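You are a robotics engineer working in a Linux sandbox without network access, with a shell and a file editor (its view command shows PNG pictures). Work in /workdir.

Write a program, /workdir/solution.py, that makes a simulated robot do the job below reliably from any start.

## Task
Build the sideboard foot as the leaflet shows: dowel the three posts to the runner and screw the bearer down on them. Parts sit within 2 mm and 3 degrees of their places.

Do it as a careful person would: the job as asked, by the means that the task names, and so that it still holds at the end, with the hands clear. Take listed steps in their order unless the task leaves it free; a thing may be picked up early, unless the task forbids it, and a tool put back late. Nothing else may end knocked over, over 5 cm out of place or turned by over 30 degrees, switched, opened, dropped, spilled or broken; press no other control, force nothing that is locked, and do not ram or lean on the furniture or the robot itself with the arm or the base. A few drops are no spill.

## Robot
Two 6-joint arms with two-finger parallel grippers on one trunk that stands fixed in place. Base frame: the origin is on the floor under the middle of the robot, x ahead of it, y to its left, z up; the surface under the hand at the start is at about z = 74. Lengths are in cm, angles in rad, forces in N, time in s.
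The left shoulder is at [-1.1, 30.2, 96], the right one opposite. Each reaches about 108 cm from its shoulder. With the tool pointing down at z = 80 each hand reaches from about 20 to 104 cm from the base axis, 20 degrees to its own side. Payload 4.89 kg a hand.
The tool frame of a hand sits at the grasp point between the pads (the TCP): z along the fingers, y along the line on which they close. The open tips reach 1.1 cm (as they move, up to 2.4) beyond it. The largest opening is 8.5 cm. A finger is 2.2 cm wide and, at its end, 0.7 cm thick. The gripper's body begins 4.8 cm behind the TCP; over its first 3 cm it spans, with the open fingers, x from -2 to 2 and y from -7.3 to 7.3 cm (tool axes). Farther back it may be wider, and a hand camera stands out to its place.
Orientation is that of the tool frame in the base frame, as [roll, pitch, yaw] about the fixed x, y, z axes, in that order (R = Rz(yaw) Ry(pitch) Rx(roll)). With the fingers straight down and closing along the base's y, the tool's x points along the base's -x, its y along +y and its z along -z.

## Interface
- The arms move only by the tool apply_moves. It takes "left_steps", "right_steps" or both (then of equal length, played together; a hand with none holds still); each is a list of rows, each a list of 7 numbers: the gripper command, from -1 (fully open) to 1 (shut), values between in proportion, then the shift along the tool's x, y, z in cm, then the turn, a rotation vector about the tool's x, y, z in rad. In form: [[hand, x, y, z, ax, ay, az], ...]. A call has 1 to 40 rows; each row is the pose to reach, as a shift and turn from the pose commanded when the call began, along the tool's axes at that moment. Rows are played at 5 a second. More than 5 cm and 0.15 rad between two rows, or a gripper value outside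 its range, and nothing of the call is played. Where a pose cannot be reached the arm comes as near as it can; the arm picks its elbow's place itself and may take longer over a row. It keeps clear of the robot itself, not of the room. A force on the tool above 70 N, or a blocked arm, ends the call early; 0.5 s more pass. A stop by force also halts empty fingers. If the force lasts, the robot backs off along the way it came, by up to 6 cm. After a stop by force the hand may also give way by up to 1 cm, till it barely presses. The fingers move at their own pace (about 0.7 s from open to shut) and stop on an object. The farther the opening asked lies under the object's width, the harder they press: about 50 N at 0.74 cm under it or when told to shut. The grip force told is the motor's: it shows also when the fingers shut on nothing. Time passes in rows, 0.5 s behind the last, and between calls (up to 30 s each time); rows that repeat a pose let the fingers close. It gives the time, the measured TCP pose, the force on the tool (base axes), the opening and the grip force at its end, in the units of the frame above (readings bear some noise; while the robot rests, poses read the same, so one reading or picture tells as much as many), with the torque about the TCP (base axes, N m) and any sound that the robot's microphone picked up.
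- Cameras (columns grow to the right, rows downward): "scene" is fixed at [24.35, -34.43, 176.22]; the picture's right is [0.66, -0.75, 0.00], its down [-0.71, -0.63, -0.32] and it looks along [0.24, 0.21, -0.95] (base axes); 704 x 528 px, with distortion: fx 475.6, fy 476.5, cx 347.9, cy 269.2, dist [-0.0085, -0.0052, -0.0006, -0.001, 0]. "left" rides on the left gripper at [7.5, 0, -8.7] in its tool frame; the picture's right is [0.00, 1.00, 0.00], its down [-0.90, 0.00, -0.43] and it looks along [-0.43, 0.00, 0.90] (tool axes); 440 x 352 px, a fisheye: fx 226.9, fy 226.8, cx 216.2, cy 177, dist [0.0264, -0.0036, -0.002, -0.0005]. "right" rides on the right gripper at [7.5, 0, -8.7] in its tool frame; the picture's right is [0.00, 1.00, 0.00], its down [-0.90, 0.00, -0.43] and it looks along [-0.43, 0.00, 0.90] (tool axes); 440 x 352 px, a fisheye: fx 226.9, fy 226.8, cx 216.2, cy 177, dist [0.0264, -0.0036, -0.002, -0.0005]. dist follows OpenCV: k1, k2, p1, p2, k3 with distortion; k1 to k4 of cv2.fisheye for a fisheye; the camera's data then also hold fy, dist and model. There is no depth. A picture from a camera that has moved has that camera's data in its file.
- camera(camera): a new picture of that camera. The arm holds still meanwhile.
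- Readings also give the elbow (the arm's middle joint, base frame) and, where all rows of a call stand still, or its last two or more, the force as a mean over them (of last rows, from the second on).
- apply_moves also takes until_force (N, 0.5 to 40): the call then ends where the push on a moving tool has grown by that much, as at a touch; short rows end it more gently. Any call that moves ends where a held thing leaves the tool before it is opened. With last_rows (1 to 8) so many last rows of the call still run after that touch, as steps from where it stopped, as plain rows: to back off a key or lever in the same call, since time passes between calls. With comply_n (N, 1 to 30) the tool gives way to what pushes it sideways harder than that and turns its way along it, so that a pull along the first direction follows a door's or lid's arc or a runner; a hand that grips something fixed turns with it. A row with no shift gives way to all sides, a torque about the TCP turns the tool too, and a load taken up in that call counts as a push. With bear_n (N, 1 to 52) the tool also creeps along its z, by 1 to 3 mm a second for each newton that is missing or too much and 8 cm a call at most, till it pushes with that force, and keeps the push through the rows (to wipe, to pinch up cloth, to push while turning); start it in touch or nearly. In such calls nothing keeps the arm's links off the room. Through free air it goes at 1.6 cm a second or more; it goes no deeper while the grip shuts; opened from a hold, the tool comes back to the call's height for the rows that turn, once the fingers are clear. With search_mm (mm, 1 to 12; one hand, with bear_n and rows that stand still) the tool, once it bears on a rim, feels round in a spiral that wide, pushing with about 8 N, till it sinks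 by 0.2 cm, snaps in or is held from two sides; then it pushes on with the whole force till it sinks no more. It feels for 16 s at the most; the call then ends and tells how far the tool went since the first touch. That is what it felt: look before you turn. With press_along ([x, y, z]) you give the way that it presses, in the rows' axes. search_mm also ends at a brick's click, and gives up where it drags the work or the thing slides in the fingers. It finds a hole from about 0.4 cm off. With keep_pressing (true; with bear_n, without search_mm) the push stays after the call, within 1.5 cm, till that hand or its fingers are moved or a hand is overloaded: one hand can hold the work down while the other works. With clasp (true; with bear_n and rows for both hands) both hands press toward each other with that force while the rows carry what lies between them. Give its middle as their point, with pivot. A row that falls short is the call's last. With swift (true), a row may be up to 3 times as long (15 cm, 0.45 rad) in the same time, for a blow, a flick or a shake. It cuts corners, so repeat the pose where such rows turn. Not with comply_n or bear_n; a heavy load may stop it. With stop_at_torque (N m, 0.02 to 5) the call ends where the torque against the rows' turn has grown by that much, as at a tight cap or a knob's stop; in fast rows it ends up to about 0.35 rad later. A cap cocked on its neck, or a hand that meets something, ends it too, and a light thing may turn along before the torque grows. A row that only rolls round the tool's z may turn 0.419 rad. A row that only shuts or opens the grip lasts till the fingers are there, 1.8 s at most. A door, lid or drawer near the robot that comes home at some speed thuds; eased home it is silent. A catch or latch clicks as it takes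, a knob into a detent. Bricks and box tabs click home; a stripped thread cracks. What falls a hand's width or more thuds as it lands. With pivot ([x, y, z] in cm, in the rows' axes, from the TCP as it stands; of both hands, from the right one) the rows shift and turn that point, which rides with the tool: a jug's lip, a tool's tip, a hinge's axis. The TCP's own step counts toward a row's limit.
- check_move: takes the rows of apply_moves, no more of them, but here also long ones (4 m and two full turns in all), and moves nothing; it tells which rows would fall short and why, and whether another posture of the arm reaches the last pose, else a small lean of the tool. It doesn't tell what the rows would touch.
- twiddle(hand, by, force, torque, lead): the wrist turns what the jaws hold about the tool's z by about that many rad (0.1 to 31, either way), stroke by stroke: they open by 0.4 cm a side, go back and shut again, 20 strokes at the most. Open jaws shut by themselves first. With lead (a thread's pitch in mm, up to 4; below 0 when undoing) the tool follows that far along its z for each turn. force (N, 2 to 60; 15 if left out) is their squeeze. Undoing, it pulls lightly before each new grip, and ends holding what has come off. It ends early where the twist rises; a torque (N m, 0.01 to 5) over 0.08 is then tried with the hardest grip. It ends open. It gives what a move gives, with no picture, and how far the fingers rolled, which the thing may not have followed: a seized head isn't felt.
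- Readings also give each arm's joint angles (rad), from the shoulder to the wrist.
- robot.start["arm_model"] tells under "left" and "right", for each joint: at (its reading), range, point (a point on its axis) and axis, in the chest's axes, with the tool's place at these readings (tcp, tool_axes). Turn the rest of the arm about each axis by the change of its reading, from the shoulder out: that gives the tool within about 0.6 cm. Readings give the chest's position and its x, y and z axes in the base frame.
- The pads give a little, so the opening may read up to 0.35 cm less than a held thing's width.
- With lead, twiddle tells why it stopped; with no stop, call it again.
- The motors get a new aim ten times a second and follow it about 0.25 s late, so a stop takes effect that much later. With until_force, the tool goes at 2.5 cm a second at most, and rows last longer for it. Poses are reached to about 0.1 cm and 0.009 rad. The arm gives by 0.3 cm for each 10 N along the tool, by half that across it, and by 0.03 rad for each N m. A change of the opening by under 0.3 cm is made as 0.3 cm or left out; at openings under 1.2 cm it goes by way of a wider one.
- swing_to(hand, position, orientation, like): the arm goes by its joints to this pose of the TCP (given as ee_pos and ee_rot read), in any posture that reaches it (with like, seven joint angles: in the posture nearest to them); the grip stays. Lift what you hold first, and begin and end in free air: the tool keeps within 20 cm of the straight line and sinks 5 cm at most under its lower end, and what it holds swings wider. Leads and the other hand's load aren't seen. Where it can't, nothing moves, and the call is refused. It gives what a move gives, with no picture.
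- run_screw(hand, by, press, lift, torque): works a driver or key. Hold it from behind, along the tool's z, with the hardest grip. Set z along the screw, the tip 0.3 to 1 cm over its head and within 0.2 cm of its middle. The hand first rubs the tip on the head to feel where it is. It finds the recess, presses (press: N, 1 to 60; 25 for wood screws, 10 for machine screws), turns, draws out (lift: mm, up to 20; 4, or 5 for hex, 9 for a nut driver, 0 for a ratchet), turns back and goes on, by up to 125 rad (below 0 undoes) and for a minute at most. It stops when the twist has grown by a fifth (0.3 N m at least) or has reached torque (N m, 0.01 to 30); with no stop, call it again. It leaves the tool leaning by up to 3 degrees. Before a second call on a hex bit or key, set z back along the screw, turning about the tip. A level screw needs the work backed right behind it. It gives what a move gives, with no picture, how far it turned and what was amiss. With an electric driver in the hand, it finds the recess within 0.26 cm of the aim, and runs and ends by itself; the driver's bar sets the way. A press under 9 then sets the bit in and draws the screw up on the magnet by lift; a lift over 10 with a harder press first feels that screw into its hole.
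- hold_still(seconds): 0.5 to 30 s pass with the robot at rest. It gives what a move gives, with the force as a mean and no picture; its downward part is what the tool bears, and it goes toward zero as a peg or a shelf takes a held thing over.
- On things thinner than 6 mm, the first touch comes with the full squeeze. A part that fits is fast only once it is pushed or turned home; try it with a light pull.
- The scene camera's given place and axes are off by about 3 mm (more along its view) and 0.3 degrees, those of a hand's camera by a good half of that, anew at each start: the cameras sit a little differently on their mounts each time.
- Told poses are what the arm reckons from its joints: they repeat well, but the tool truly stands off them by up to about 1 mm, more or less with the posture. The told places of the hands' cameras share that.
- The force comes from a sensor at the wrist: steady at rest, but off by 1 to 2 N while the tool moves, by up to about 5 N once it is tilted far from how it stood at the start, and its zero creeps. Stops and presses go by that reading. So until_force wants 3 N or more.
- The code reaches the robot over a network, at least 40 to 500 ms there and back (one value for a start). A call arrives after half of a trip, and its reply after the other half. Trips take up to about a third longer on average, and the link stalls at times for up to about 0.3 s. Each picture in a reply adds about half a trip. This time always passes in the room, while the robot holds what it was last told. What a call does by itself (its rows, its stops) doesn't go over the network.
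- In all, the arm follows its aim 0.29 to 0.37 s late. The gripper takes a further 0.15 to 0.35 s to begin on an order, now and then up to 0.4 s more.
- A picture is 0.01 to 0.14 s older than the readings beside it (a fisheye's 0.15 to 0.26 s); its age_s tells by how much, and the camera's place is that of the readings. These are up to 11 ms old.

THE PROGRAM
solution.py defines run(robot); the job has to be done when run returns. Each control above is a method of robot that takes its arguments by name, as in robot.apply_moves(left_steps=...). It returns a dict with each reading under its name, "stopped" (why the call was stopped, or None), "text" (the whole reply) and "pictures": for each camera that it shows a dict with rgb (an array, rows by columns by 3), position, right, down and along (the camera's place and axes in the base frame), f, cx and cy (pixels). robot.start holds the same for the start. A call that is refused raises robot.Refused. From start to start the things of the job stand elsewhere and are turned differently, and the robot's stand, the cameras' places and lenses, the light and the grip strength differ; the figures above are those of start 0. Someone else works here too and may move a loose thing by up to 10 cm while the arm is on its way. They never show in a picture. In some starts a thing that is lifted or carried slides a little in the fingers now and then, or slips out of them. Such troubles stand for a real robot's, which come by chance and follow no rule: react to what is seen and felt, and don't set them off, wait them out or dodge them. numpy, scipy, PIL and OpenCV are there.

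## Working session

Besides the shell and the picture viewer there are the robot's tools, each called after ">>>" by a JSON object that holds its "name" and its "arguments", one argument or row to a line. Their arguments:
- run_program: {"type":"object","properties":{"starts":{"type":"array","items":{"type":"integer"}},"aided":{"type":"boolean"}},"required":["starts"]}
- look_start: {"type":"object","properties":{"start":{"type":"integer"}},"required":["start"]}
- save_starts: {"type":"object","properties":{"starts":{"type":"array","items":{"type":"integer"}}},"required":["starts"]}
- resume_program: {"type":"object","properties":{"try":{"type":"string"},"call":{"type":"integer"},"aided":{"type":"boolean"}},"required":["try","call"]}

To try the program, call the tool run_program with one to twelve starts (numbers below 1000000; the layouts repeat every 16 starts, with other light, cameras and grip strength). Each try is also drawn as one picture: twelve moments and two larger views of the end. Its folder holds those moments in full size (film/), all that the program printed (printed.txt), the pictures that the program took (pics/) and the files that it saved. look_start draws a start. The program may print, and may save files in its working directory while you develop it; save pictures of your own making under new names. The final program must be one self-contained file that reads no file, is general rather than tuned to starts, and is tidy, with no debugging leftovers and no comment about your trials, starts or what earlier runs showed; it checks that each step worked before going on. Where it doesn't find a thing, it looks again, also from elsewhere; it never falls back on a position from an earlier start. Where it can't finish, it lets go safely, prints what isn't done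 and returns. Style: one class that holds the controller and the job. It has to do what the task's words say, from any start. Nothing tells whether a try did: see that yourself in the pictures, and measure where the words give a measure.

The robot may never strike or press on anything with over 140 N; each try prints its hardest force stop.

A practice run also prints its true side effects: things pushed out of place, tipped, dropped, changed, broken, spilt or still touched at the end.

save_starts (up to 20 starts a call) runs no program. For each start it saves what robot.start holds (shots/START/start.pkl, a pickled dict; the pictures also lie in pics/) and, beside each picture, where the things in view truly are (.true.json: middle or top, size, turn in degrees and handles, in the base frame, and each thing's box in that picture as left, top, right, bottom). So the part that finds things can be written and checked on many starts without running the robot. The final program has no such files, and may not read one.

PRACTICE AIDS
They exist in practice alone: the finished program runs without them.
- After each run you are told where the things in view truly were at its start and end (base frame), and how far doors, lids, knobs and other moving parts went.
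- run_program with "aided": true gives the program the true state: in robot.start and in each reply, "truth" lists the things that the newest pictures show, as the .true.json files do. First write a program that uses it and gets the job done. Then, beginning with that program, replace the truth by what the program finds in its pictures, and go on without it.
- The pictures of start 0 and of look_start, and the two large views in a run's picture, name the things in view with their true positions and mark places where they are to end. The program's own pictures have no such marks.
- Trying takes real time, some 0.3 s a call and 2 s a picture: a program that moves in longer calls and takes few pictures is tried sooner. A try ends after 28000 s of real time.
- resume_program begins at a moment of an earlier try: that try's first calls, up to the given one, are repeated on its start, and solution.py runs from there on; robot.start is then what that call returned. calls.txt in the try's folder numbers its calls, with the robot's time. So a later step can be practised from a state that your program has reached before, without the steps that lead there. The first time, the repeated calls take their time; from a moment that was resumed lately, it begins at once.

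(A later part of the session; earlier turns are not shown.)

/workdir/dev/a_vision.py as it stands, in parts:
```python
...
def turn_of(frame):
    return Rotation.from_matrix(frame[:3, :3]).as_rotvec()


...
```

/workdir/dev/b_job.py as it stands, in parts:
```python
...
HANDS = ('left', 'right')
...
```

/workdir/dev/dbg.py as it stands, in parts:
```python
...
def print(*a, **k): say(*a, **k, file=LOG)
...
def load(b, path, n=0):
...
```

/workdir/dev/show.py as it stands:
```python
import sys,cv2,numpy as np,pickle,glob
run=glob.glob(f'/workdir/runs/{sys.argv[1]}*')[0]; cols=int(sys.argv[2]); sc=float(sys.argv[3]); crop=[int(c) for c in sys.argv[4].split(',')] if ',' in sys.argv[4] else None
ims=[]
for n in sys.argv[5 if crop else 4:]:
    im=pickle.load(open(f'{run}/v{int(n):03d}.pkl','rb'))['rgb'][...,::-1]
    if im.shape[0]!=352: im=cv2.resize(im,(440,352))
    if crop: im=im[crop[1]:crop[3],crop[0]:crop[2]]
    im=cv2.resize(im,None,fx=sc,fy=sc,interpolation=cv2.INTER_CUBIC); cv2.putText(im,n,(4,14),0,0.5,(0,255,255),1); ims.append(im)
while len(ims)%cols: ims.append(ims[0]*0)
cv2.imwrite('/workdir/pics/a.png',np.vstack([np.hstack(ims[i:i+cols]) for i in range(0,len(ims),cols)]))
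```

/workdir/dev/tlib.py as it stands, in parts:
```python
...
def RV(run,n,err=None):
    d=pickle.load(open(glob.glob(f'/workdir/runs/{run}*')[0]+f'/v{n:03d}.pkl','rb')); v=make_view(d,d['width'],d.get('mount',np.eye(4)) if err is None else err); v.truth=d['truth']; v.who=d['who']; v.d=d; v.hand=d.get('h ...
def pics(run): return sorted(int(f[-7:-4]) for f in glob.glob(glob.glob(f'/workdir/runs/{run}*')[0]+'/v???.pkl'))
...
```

```bash
cd /workdir; sed -n '/STEP 10/,$p' runs/023_start114/log.txt | cut -c1-250 | grep -v "^#[0-9]* t[0-9]* . \(travel\|jaws\)"
```

```text
STEP 10 take the driver
#289 pic r watch<take_driver<finish 
   fit tool block q0.94 n122 m0 d [-0.19 -0.09  0.  ] [ 0.   0.  -0.4] err [-0.11  0.01  0.  ] fit_thing<watch<take_driver
#291 pic r take_driver<finish 
   fit driver q0.80 n242 m0 d [-0.14 -0.08  0.  ] [0.  0.  0.3] err [-0.02  0.04  1.35] fit_thing<take_driver<finish
#293 t508 r lower<close_on<take_driver [ 62.03 -36.43  93.57] F [-0.6 -0.4  0. ] w 7.04 g 0 
#294 t509 r settle<close_on<take_driver [ 61.94 -36.37  93.59] F [-0.6 -0.2  0. ] w 7.04 g 0 
#296 t513 r take_driver<finish [ 61.91 -36.38 101.5 ] F [-0.6 -0.3 -4.2] w 4.2 g 42 
#297 pic r take_driver<finish INHAND driver [-0.04 -0.09  3.7 ] tilt 0 model [-0.03  0.03  2.34]
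STATE 11 call 297
STEP 11 drive the right screw
#299 pic r watch<take_screw<set_screw INHAND driver [-0.01 -0.04  3.71] tilt 0 model [-0.03  0.03  2.34]
   fit stand q1.00 n96 m0 d [ 0.09 -0.04  0.  ] [ 0.  0. -0.] err [-0.15  0.06  0.05] fit_thing<watch<take_screw<set
#300 t519 r take_screw<set_screw<finish [ 42.71 -36.06  98.18] F [-0.6 -0.1 -2.9] w 4.2 g 42 
#301 t520 r settle<take_screw<set_screw [ 42.77 -36.01  98.19] F [-0.4 -0.6 -2.8] w 4.2 g 42 
#302 t556 r run_driver<take_screw<set_screw<finish [ 42.85 -36.06  99.52] F [-0.4 -0.5 -3.6] w 4.2 g 41 
#303 t558 r take_screw<set_screw [ 42.84 -36.08 102.52] F [-1.2 -0.1 -3.4] w 4.2 g 41 
#304 t559 r take_screw<set_screw [ 42.83 -36.06 105.5 ] F [-0.6  0.3 -3.4] w 4.2 g 41 
#305 pic r take_screw<set_screw<finish INHAND driver [-0.08 -0.04  3.7 ] tilt 0 model [-0.03  0.03  2.34]
#307 pic r watch<drive_screw<set_screw INHAND driver [-0.09 -0.05  3.72] tilt 0 model [-0.03  0.03  2.34]
   fit bearer q0.89 n122 m3 d [-0.01 -0.08  0.  ] [ 0.   0.  -0.1] err [-0.2  -0.01 -0.  ] fit_thing<watch<drive_screw<se
#308 t564 r drive_screw<set_screw<finish [ 56.57 -21.77 108.01] F [-0.5 -0.4 -3.3] w 4.2 g 41 
#309 t565 r settle<drive_screw<set_screw [ 56.65 -21.67 108.01] F [-0.6  0.2 -3.5] w 4.2 g 41 
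#310 pic r drive_screw<set_screw<finish INHAND driver [-0.06 -0.03  3.71] tilt 0 model [-0.03  0.03  2.34]
#311 t602 r run_driver<drive_screw<set_screw<finish [ 56.82 -21.51 103.25] F [-0.3  0.  -4.2] w 4.2 g 41 the twist has grown
      | heard: click
#312 t603 r drive_screw<set_screw [ 56.84 -21.51 109.28] F [-0.5 -0.5 -4. ] w 4.2 g 42 
#313 pic r drive_screw<set_screw<finish INHAND driver [-0.07 -0.07  3.78] tilt 0 model [-0.03  0.03  2.34]
STATE 12 call 313
STEP 12 drive the left screw
#315 pic r watch<take_screw<set_screw INHAND driver [ 0.03 -0.04  3.72] tilt 0 model [-0.03  0.03  2.34]
   fit stand q1.00 n124 m0 d [0.05 0.01 0.  ] [ 0.  0. -0.] err [-0.17  0.01  0.05] fit_thing<watch<take_screw<set
#316 t609 r take_screw<set_screw<finish [ 36.76 -39.17  98.21] F [-0.1 -0.3 -3.3] w 4.2 g 42 
#317 t610 r settle<take_screw<set_screw [ 36.7  -39.12  98.23] F [ 0.  -0.4 -3. ] w 4.2 g 42 
#318 t641 r run_driver<take_screw<set_screw<finish [ 36.73 -39.1   99.51] F [-0.6  0.2 -3.7] w 4.2 g 41 
#319 t643 r take_screw<set_screw [ 36.7  -39.1  102.55] F [-0.6 -0.2 -3.9] w 4.2 g 41 
#320 t645 r take_screw<set_screw [ 36.7  -39.11 105.57] F [-0.4  0.  -3.5] w 4.2 g 41 
#321 pic r take_screw<set_screw<finish INHAND driver [0.01 0.01 3.67] tilt 0 model [-0.03  0.03  2.34]
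#323 pic r watch<drive_screw<set_screw INHAND driver [-0.06 -0.03  3.78] tilt 0 model [-0.03  0.03  2.34]
   fit bearer q0.73 n122 m0 d [-0.67 -0.16  0.  ] [0.  0.  0.9] err [-0.48  0.62 -0.  ] fit_thing<watch<drive_screw<se
#324 t651 r drive_screw<set_screw<finish [ 51.54   2.87 108.  ] F [-0.4 -0.2 -2.9] w 4.2 g 42 
#325 pic r drive_screw<set_screw<finish INHAND driver [-0.05 -0.07  3.8 ] tilt 0 model [-0.03  0.03  2.34]
#326 t698 r run_driver<drive_screw<set_screw<finish [ 51.83   3.02 103.25] F [-0.5  0.3 -3.9] w 4.2 g 41 the twist has grown
      | heard: click
#327 t699 r drive_screw<set_screw [ 51.81   3.02 109.25] F [-0.8  0.  -3.9] w 4.2 g 42 
#328 pic r drive_screw<set_screw<finish INHAND driver [-0.06 -0.02  3.75] tilt 1 model [-0.03  0.03  2.34]
STATE 13 call 328
STEP 13 drive the middle screw
#330 pic r watch<take_screw<set_middle_screw INHAND driver [-0.    0.02  3.74] tilt 1 model [-0.03  0.03  2.34]
   fit stand q1.00 n96 m0 d [-0.06  0.02  0.  ] [ 0.  0. -0.] err [-0.12  0.05  0.05] fit_thing<watch<take_screw<set
#331 t706 r take_screw<set_middle_screw<finish [ 37.41 -43.37  98.21] F [-0.3 -0.1 -2.8] w 4.2 g 41 
#332 t707 r settle<take_screw<set_middle_screw [ 37.4  -43.2   98.23] F [-0.4 -0.5 -2.4] w 4.2 g 41 
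#333 t708 r settle<take_screw<set_middle_screw [ 37.51 -43.26  98.25] F [-0.4 -0.5 -2.7] w 4.2 g 42 
#334 t709 r settle<take_screw<set_middle_screw [ 37.5  -43.26  98.24] F [-0.5 -0.4 -3.2] w 4.2 g 41 
#335 t755 r run_driver<take_screw<set_middle_screw<finis [ 37.24 -43.29 101.54] F [-1.6 -0.1 -3.5] w 4.2 g 41 
#336 t757 r take_screw<set_middle_screw [ 37.19 -43.27 104.51] F [-0.8 -0.6 -3.6] w 4.2 g 41 
#337 t758 r take_screw<set_middle_screw [ 37.2  -43.28 107.53] F [-0.3 -0.6 -3.1] w 4.2 g 41 
#338 pic r take_screw<set_middle_screw<finish INHAND driver [-0.05 -0.04  3.73] tilt 0 model [-0.03  0.03  2.34]
#341 pic l watch<set_middle_screw<finish 
   fit bearer q0.85 n128 m1 d [0.67 0.26 0.  ] [ 0.   0.  -0.2] err [-0.09  0.01 -0.  ] fit_thing<watch<set_middle_scr
#343 pic l watch<set_middle_screw<finish 
   fit bearer q0.80 n128 m1 d [-0.01 -0.01  0.  ] [ 0.  0. -0.] err [-0.11  0.01 -0.  ] fit_thing<watch<set_middle_scr
#344 t771 l set_middle_screw<finish [ 48.39 -10.74  82.42] F [ 0.9  0.3 -0.6] w 6.52 g 0 
#345 pic l set_middle_screw<finish 
#346 t774 l set_middle_screw<finish [52.25 -9.88 79.35] F [ 1.   0.9 -0.7] w 6.52 g 0 
#349 pic r watch<drive_screw<set_middle_screw INHAND driver [-0.01 -0.05  3.75] tilt 1 model [-0.03  0.03  2.34]
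   fit bearer q0.98 n128 m1 d [ 0.04 -0.08  0.  ] [ 0.   0.  -0.2] err [-0.17 -0.04 -0.  ] fit_thing<watch<drive_screw<se
#350 t782 r drive_screw<set_middle_screw<finish [ 54.11  -9.52 108.03] F [-0.3 -0.2 -3. ] w 4.2 g 41 
#351 t783 r settle<drive_screw<set_middle_screw [ 54.1   -9.38 108.04] F [-0.5 -0.4 -3.5] w 4.2 g 41 
#352 pic r drive_screw<set_middle_screw<finish INHAND driver [ 0.   -0.01  3.74] tilt 1 model [-0.03  0.03  2.34]
Stopped: the controller broke the call off; the robot may have moved. Not done: drive the middle screw; put the driver back; check the foot.
#353 pic l finish 
#354 pic r finish INHAND driver [0.1  0.29 4.54] tilt 1 model [-0.03  0.03  2.34]
#355 pic s finish 
```

```bash
cd /workdir; tail -7 runs/023_start114/calls.txt | cut -c1-400; cat runs/023_start114/printed.txt | tail; sed -n '/STEP 9/,$p' runs/023_start113/log.txt | cut -c1-150 | grep -v "^#[0-9]* t[0-9]* . \(travel\|jaws\)" | grep -v "q0.[0-4]" | head -64
```

```text
349 780.3 s camera
350 782.1 s apply_moves
351 783.2 s apply_moves
352 783.3 s camera
353 874.8 s camera
354 874.9 s camera
355 875.0 s camera
STEP 9 lay the bearer on the posts
#212 pic l watch<take_bearer<set_bearer 
   fit bearer q0.98 n128 m3 d [-0.17  0.24  0.  ] [ 0.  0. -0.] err [-0.01  0.08 -0.  ] fit_thing<watch<take_bearer<se
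#214 pic l watch<take_bearer<set_bearer 
   fit bearer q1.00 n50 m2 d [-0.    0.02  0.  ] [0.  0.  0.1] err [ 0.01  0.08 -0.  ] fit_thing<watch<take_bearer<se
#216 t382 l lower<close_on<take_bearer<set_bearer [39.74 -5.21 77.24] F [0.4 0.7 2.7] w 7.49 g 0 TOUCH
#217 t383 l close_on<take_bearer<set_bearer [39.61 -5.1  83.36] F [ 0.5 -0.1 -0.1] w 7.49 g 0 
#219 pic l watch<take_bearer<set_bearer 
MOVED foot bearer [39.7, -5.2, 74.9] -93.0 -> [37.7, 0.3, 74.9] -95.0
#221 pic l find_again<watch<take_bearer<set_bearer 
#223 pic l find_again<watch<take_bearer<set_bearer 
#225 pic l find_again<watch<take_bearer<set_bearer 
#227 pic l find_again<watch<take_bearer<set_bearer 
   fit bearer q0.87 n417 m3 d [ 0.02 -0.03  0.  ] [ 0.   0.  -0.7] err [-0.02  0.06 -0.  ] fit_thing<find_again<watch<tak
   fit bearer q0.52 n414 m0 d [-2.37 -0.05  0.  ] [ 0.   0.  -0.7] err [-0.37 -4.3  -0.  ] fit_thing<find_again<watch<tak
#229 pic l watch<take_bearer<set_bearer 
   fit bearer q1.00 n128 m3 d [0.01 0.02 0.  ] [0.  0.  0.1] err [-0.    0.05 -0.  ] fit_thing<watch<take_bearer<se
#231 pic l watch<take_bearer<set_bearer 
   fit bearer q1.00 n50 m2 d [ 0.07 -0.02  0.  ] [ 0.   0.  -0.1] err [-0.03 -0.02 -0.  ] fit_thing<watch<take_bearer<se
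#233 t410 l lower<close_on<take_bearer<set_bearer [37.7   0.26 76.35] F [-1.1 -0.2  0. ] w 7.49 g 0 
#235 t413 l take_bearer<set_bearer [37.67  0.26 79.36] F [ 0.  -0.2 -2.6] w 4.99 g 44 
#236 pic l measure_load<lay_bearer<set_bearer<finish INHAND bearer [-0.04 -0.03  1.46] tilt 180 model [0.  0.  1.5]
   fit bearer q1.00 n20 m1 d [-0.    0.02  0.1 ] [ 0.  -0.2 -0. ] err [-0.01 -0.03  0.06] measure_load<lay_bearer<set_be
#238 pic l watch<lay_bearer<set_bearer INHAND bearer [-0.05 -0.03  1.4 ] tilt 180 model [-0.   -0.02  1.4 ]
   fit runner q1.00 n45 m0 d [ 0.03 -0.14  0.  ] [0.  0.  0.3] err [-0.04  0.05  0.  ] fit_thing<watch<lay_bearer<set
#240 pic l measure_load<lay_bearer<set_bearer<finish INHAND bearer [ 0.01 -0.04  1.48] tilt 180 model [-0.   -0.02  1.4 ]
   fit bearer q1.00 n20 m1 d [-0.25 -0.    0.02] [-0.   0.2  0.5] err [-0.09  0.25  0.09] measure_load<lay_bearer<set_be
#241 t424 l lay_bearer<set_bearer<finish [52.75 -8.34 85.28] F [-0.8 -0.2 -1.3] w 4.99 g 43 
#242 t425 l settle<lay_bearer<set_bearer [52.85 -8.28 85.27] F [-0.6  0.  -1. ] w 4.99 g 44 
#243 t428 l lower<lay_bearer<set_bearer [52.87 -8.3  84.97] F [-0.1  0.  -0.9] w 4.99 g 43 TOUCH
#245 t431 l lay_bearer<set_bearer [52.88 -8.27 89.92] F [-0.4 -0.4 -0.4] w 7.52 g 0 
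#247 pic l watch<set_bearer<finish 
   fit bearer q0.70 n128 m3 d [0.18 0.04 0.  ] [ 0.   0.  -0.3] err [-0.05  0.08 -0.  ] fit_thing<watch<set_bearer
#249 pic l watch<take_bearer<set_bearer 
   fit bearer q0.70 n128 m3 d [-0.01  0.02  0.  ] [ 0.   0.  -0.1] err [-0.03  0.1  -0.  ] fit_thing<watch<take_bearer<se
#251 pic l watch<take_bearer<set_bearer 
   fit bearer q1.00 n50 m2 d [-0.04  0.03  0.  ] [0. 0. 0.] err [-0.01  0.15 -0.  ] fit_thing<watch<take_bearer<se
#253 t446 l lower<close_on<take_bearer<set_bearer [52.91 -8.09 85.  ] F [0.  0.3 1.4] w 7.52 g 0 
#254 t448 l settle<close_on<take_bearer<set_bearer [52.86 -8.17 85.  ] F [ 0.2 -0.1  0.8] w 7.52 g 0 
#256 t452 l take_bearer<set_bearer [52.83 -8.18 88.  ] F [ 0.5 -0.2 -2.6] w 4.99 g 44 
#257 pic l measure_load<lay_bearer<set_bearer<finish INHAND bearer [ 0.14 -0.04  1.5 ] tilt 180 model [ 0.  -0.   1.5]
   fit bearer q0.65 n20 m1 d [-0.3  -0.02 -0.17] [-0.   2.1 -0.5] err [-0.17  0.4  -0.17] measure_load<lay_bearer<set_be
   fit bearer q0.60 n20 m1 d [-0.34 -0.02  0.46] [-0.   1.8 -0.5] err [-0.19  0.45 -0.24] measure_load<lay_bearer<set_be
   fit bearer q0.75 n19 m1 d [ 0.06 -0.   -0.44] [-0.   1.5  0.4] err [-0.06  0.06  0.26] measure_load<lay_bearer<set_be
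#259 pic l watch<lay_bearer<set_bearer INHAND bearer [ 0.09 -0.07  1.49] tilt 180 model [0.06 0.   1.24]
   fit runner q0.60 n12 m0 d [0.22 0.03 0.  ] [0. 0. 0.] err [ 0.05 -0.15  0.  ] fit_thing<watch<lay_bearer<set
#261 pic l measure_load<lay_bearer<set_bearer<finish INHAND bearer [ 0.14 -0.04  1.5 ] tilt 179 model [0.06 0.   1.24]
   fit bearer q0.80 n19 m1 d [-0.01 -0.03 -0.01] [ 0.  -0.2 -0. ] err [-0.09  0.07  0.25] measure_load<lay_bearer<set_be
   fit bearer q0.82 n22 m1 d [-0.28 -0.03  0.3 ] [-0. -3. -0.] err [-0.16  0.31 -0.13] measure_load<lay_bearer<set_be
   fit bearer q0.80 n19 m1 d [ 0.03 -0.03 -0.68] [0.  0.1 0. ] err [-0.09  0.05  0.28] measure_load<lay_bearer<set_be
#262 t463 l lay_bearer<set_bearer<finish [52.95 -8.43 85.52] F [ 0.4 -0.3 -1.5] w 4.99 g 43 
#263 t465 l lower<lay_bearer<set_bearer [52.97 -8.45 85.06] F [-0.9  0.4 -0.1] w 4.99 g 43 TOUCH
#265 t469 l lay_bearer<set_bearer [52.97 -8.45 90.03] F [ 0.5 -0.4 -0.3] w 7.52 g 0 
#267 pic l watch<set_bearer<finish 
   fit bearer q0.76 n128 m3 d [0.25 0.08 0.  ] [ 0.   0.  -0.6] err [ 0.    0.03 -0.  ] fit_thing<watch<set_bearer
#269 pic l watch<take_bearer<set_bearer 
   fit bearer q0.71 n128 m3 d [-0.02 -0.01  0.  ] [ 0.  0. -0.] err [-0.02  0.04 -0.  ] fit_thing<watch<take_bearer<se
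#271 pic l watch<take_bearer<set_bearer 
   fit bearer q1.00 n50 m2 d [-0.05  0.03  0.  ] [0.  0.  0.1] err [-0.   0.1 -0. ] fit_thing<watch<take_bearer<se
#273 t484 l lower<close_on<take_bearer<set_bearer [52.94 -8.46 84.99] F [ 0.  -0.6  0.5] w 7.52 g 0 
#274 t485 l settle<close_on<take_bearer<set_bearer [53.01 -8.3  85.01] F [-0.1 -0.1  0.5] w 7.52 g 0 
#275 t486 l settle<close_on<take_bearer<set_bearer [53.04 -8.39 84.99] F [0.  0.2 0.6] w 7.52 g 0 
#277 t490 l take_bearer<set_bearer [53.02 -8.41 87.91] F [-0.1 -0.1 -3. ] w 4.99 g 44 
#278 pic l measure_load<lay_bearer<set_bearer<finish INHAND bearer [ 0.11 -0.06  1.51] tilt 180 model [ 0.  -0.   1.5]
```

View /workdir/runs/023_start114/film.png

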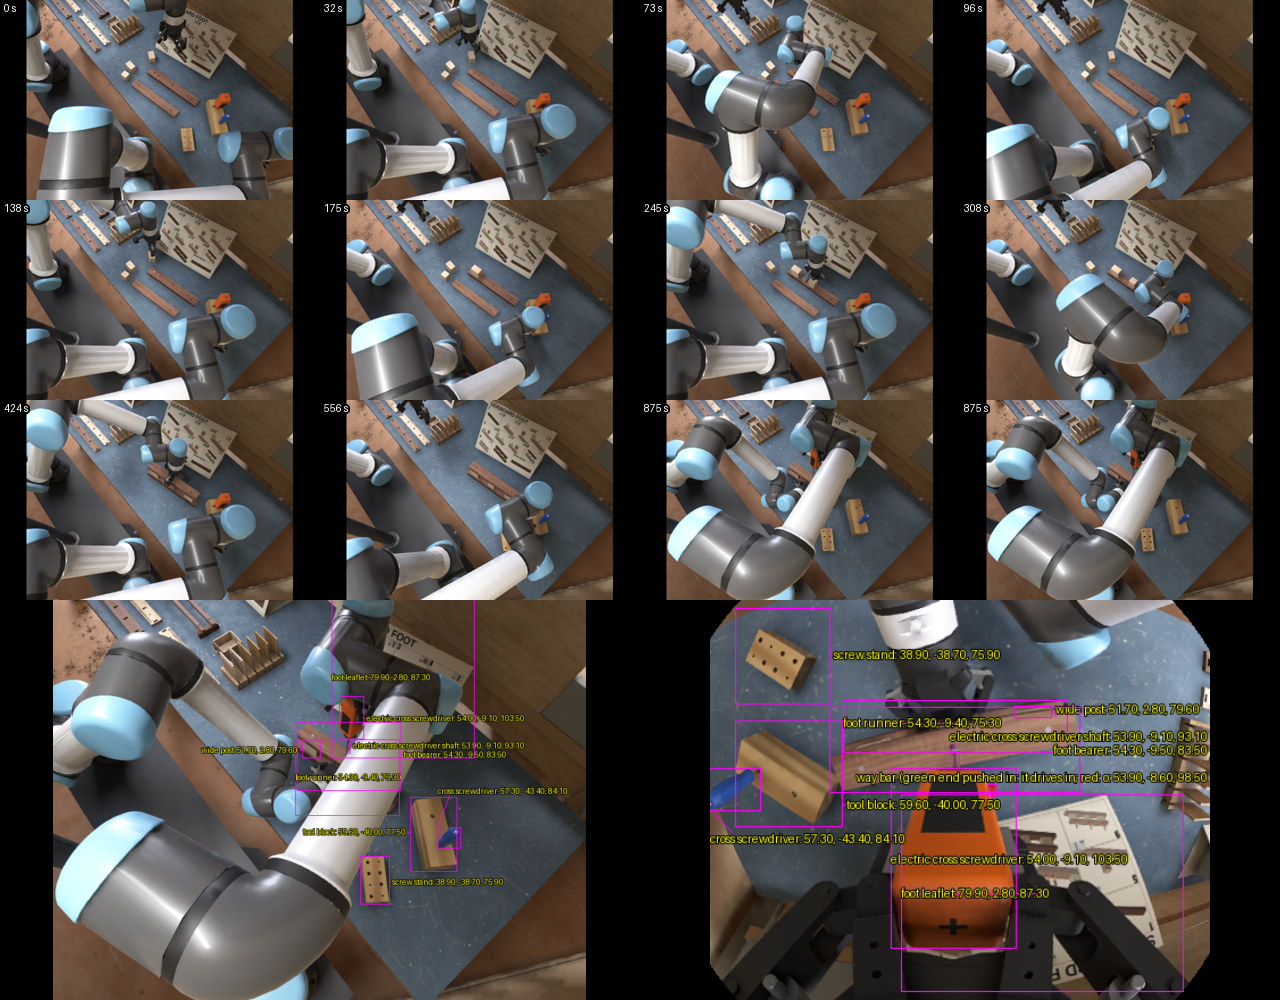

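```bash
cd /workdir; python3 dev/show.py 023_start114 4 3 165,90,270,200 305 321 338 310 325 352 328 354; cp pics/a.png pics/b.png; python3 dev/show.py 023_start114 3 1 345 353 355; python3 - <<'E'
exec(open('/workdir/dev/tlib.py').read())
for n in (330,338,349,352,353,354,355):
    d=pickle.load(open(f'/workdir/runs/023_start114/v{n}.pkl','rb'))
    print(n,[(t['name'],t['centre'],t.get('tilt')) for t in d['truth'] if t['name'] in('wood screw','screw stand')])
E
```

```text
330 [('wood screw', [51.7, 2.9, 82.2], 0), ('wood screw', [56.8, -21.6, 82.2], 0), ('wood screw', [37.6, -43.3, 76.6], 2), ('screw stand', [39.0, -38.8, 75.9], 0)]
338 [('wood screw', [51.7, 2.9, 82.2], 0), ('wood screw', [56.8, -21.6, 82.2], 0), ('wood screw', [37.2, -43.3, 86.5], 0)]
349 [('screw stand', [38.9, -38.7, 75.9], 0)]
352 [('screw stand', [38.9, -38.7, 75.9], 0)]
353 [('screw stand', [38.9, -38.7, 75.9], 0)]
354 [('screw stand', [38.9, -38.7, 75.9], 0)]
355 [('screw stand', [38.9, -38.7, 75.9], 0)]
```

View /workdir/pics/b.png

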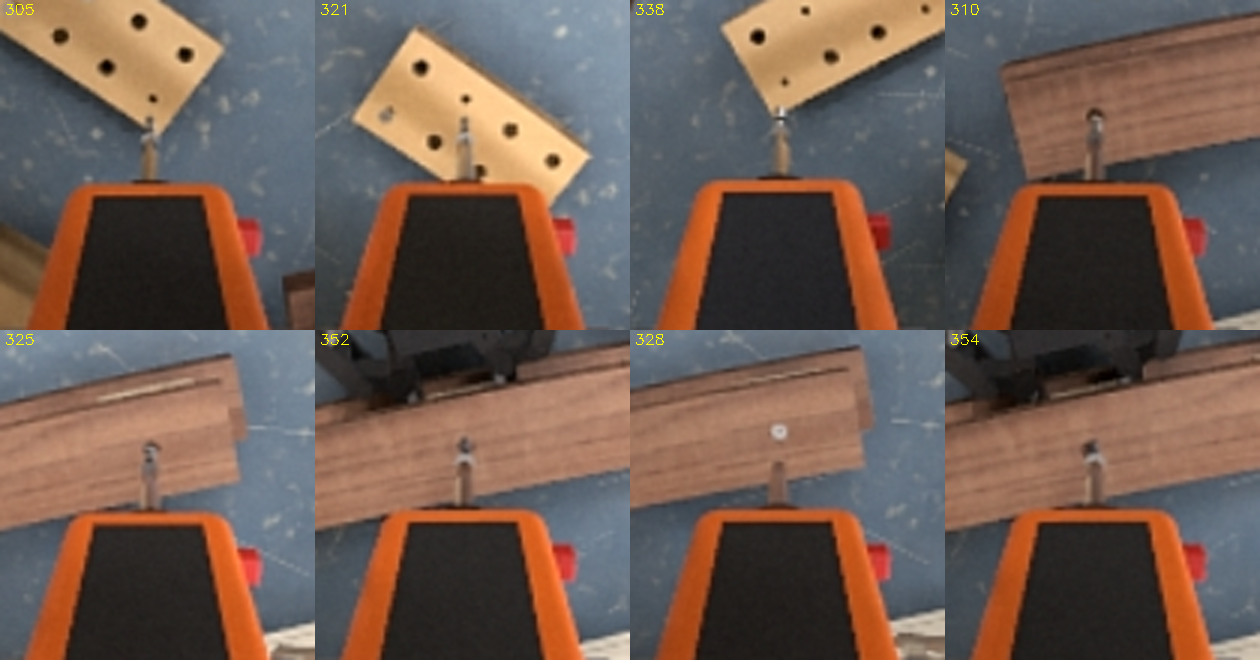

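```bash
cd /workdir; grep -E "fit (runner|stand)|cal " runs/023_start114/log.txt | cut -c1-130 | head -30; python3 - <<'E'
exec(open('/workdir/dev/tlib.py').read())
for run in ('023_start113','023_start114','023_start120','022_start116','022_start118'):
    v=[RV(run,n) for n in pics(run) if n<70][-1]
    for h in HANDS:
        vs=[RV(run,n) for n in pics(run) if n<100]
        m=[x.d['mount'] for x in vs if x.hand==h][-1]; print(run,h,m[:3,3],np.degrees(turn_of(m)))
E
```

```text
   fit runner q1.00 n130 m5 d [-0.01  0.09  0.  ] [ 0.   0.  -0.2] err [-0.07 -0.15  0.  ] fit_thing<watch<calibrate_came
   cal 24 0.064
   fit runner q0.99 n131 m5 d [0.06 0.15 0.  ] [0.  0.  0.3] err [ 0.08 -0.06  0.  ] fit_thing<watch<calibrate_came
   cal 24 0.12
   fit stand q0.97 n150 m0 d [-0.23 -0.12  0.  ] [ 0.   0.  -0.3] err [-0.02  0.07  0.05] fit_thing<watch<sort_slots<fin
   fit stand q0.99 n396 m0 d [-0.02 -0.    0.  ] [ 0.  0. -0.] err [-0.02  0.09  0.05] fit_thing<sort_slots<find_part
   fit stand q0.99 n144 m0 d [ 0.01 -0.02  0.  ] [0. 0. 0.] err [-0.04  0.1   0.05] fit_thing<watch<take_dowel<set
   fit runner q0.98 n95 m4 d [0.02 0.   0.  ] [0.  0.  0.1] err [-0.01  0.08  0.  ] fit_thing<watch<insert_dowel<s
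   fit stand q0.99 n140 m0 d [-0.01  0.02  0.  ] [0. 0. 0.] err [-0.01  0.1   0.05] fit_thing<watch<take_dowel<set
   fit runner q0.99 n101 m3 d [-0.03  0.07  0.  ] [ 0.   0.  -0.3] err [-0.05  0.02  0.  ] fit_thing<watch<insert_dowel<s
   fit runner q0.96 n98 m2 d [ 0.05 -0.11  0.  ] [0. 0. 0.] err [-0.05 -0.05  0.  ] fit_thing<watch<insert_post<se
   fit stand q0.76 n150 m0 d [0.01 0.02 0.  ] [ 0.   0.  -0.1] err [-0.    0.08  0.05] fit_thing<watch<take_dowel<set
   fit runner q0.98 n111 m3 d [-0.05  0.04  0.  ] [0. 0. 0.] err [-0.02  0.11  0.  ] fit_thing<watch<insert_dowel<s
   fit runner q0.91 n110 m2 d [ 0.1  -0.02  0.  ] [0.  0.  0.1] err [-0.12 -0.09  0.  ] fit_thing<watch<insert_post<se
   fit stand q0.76 n150 m0 d [-0.02 -0.    0.  ] [ 0.  0. -0.] err [0.01 0.09 0.05] fit_thing<watch<take_dowel<set
   fit runner q1.00 n83 m2 d [-0.09  0.07  0.  ] [ 0.   0.  -0.1] err [0.03 0.01 0.  ] fit_thing<watch<insert_dowel<s
   fit stand q1.00 n145 m0 d [ 0.03 -0.06  0.  ] [0.  0.  0.1] err [-0.06  0.1   0.05] fit_thing<watch<take_dowel<set
   fit runner q1.00 n80 m2 d [0.01 0.03 0.  ] [0. 0. 0.] err [-0.04  0.01  0.  ] fit_thing<watch<insert_dowel<s
   fit runner q0.98 n87 m0 d [ 0.1  -0.22  0.  ] [ 0.   0.  -0.1] err [-0.14 -0.04  0.  ] fit_thing<watch<insert_post<se
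   fit runner q1.00 n41 m0 d [ 0.05 -0.13  0.  ] [0.  0.  0.1] err [-0.15 -0.11  0.  ] fit_thing<watch<lay_bearer<set
   fit runner q0.95 n19 m0 d [0.01 0.04 0.  ] [ 0.   0.  -0.1] err [-0.1  -0.12  0.  ] fit_thing<watch<lay_bearer<set
   fit runner q1.00 n26 m0 d [ 0.01 -0.01  0.  ] [ 0.  0. -0.] err [-0.11 -0.13  0.  ] fit_thing<watch<lay_bearer<set
   fit stand q1.00 n96 m0 d [ 0.09 -0.04  0.  ] [ 0.  0. -0.] err [-0.15  0.06  0.05] fit_thing<watch<take_screw<set
   fit stand q1.00 n124 m0 d [0.05 0.01 0.  ] [ 0.  0. -0.] err [-0.17  0.01  0.05] fit_thing<watch<take_screw<set
   fit stand q1.00 n96 m0 d [-0.06  0.02  0.  ] [ 0.  0. -0.] err [-0.12  0.05  0.05] fit_thing<watch<take_screw<set
023_start113 left [-0.071  0.237 -0.218] [-0.279  0.358  0.034]
023_start113 right [-0.161  0.114  0.118] [ 0.028  0.41  -0.098]
023_start114 left [ 0.107  0.047 -0.113] [ 0.022  0.028 -0.089]
023_start114 right [ 0.187 -0.045 -0.033] [ 0.055 -0.047  0.28 ]
023_start120 left [ 0.225  0.149 -0.039] [-0.019  0.098  0.136]
023_start120 right [ 0.05  -0.057 -0.094] [ 0.18   0.142 -0.023]
022_start116 left [ 0.04   0.1   -0.244] [0.055 0.029 0.342]
022_start116 right [-0.035 -0.236  0.221] [0.235 0.127 0.157]
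022_start118 left [-0.007 -0.075  0.208] [ 0.125  0.156 -0.056]
022_start118 right [ 0.051  0.026 -0.221] [ 0.095  0.011 -0.152]
```

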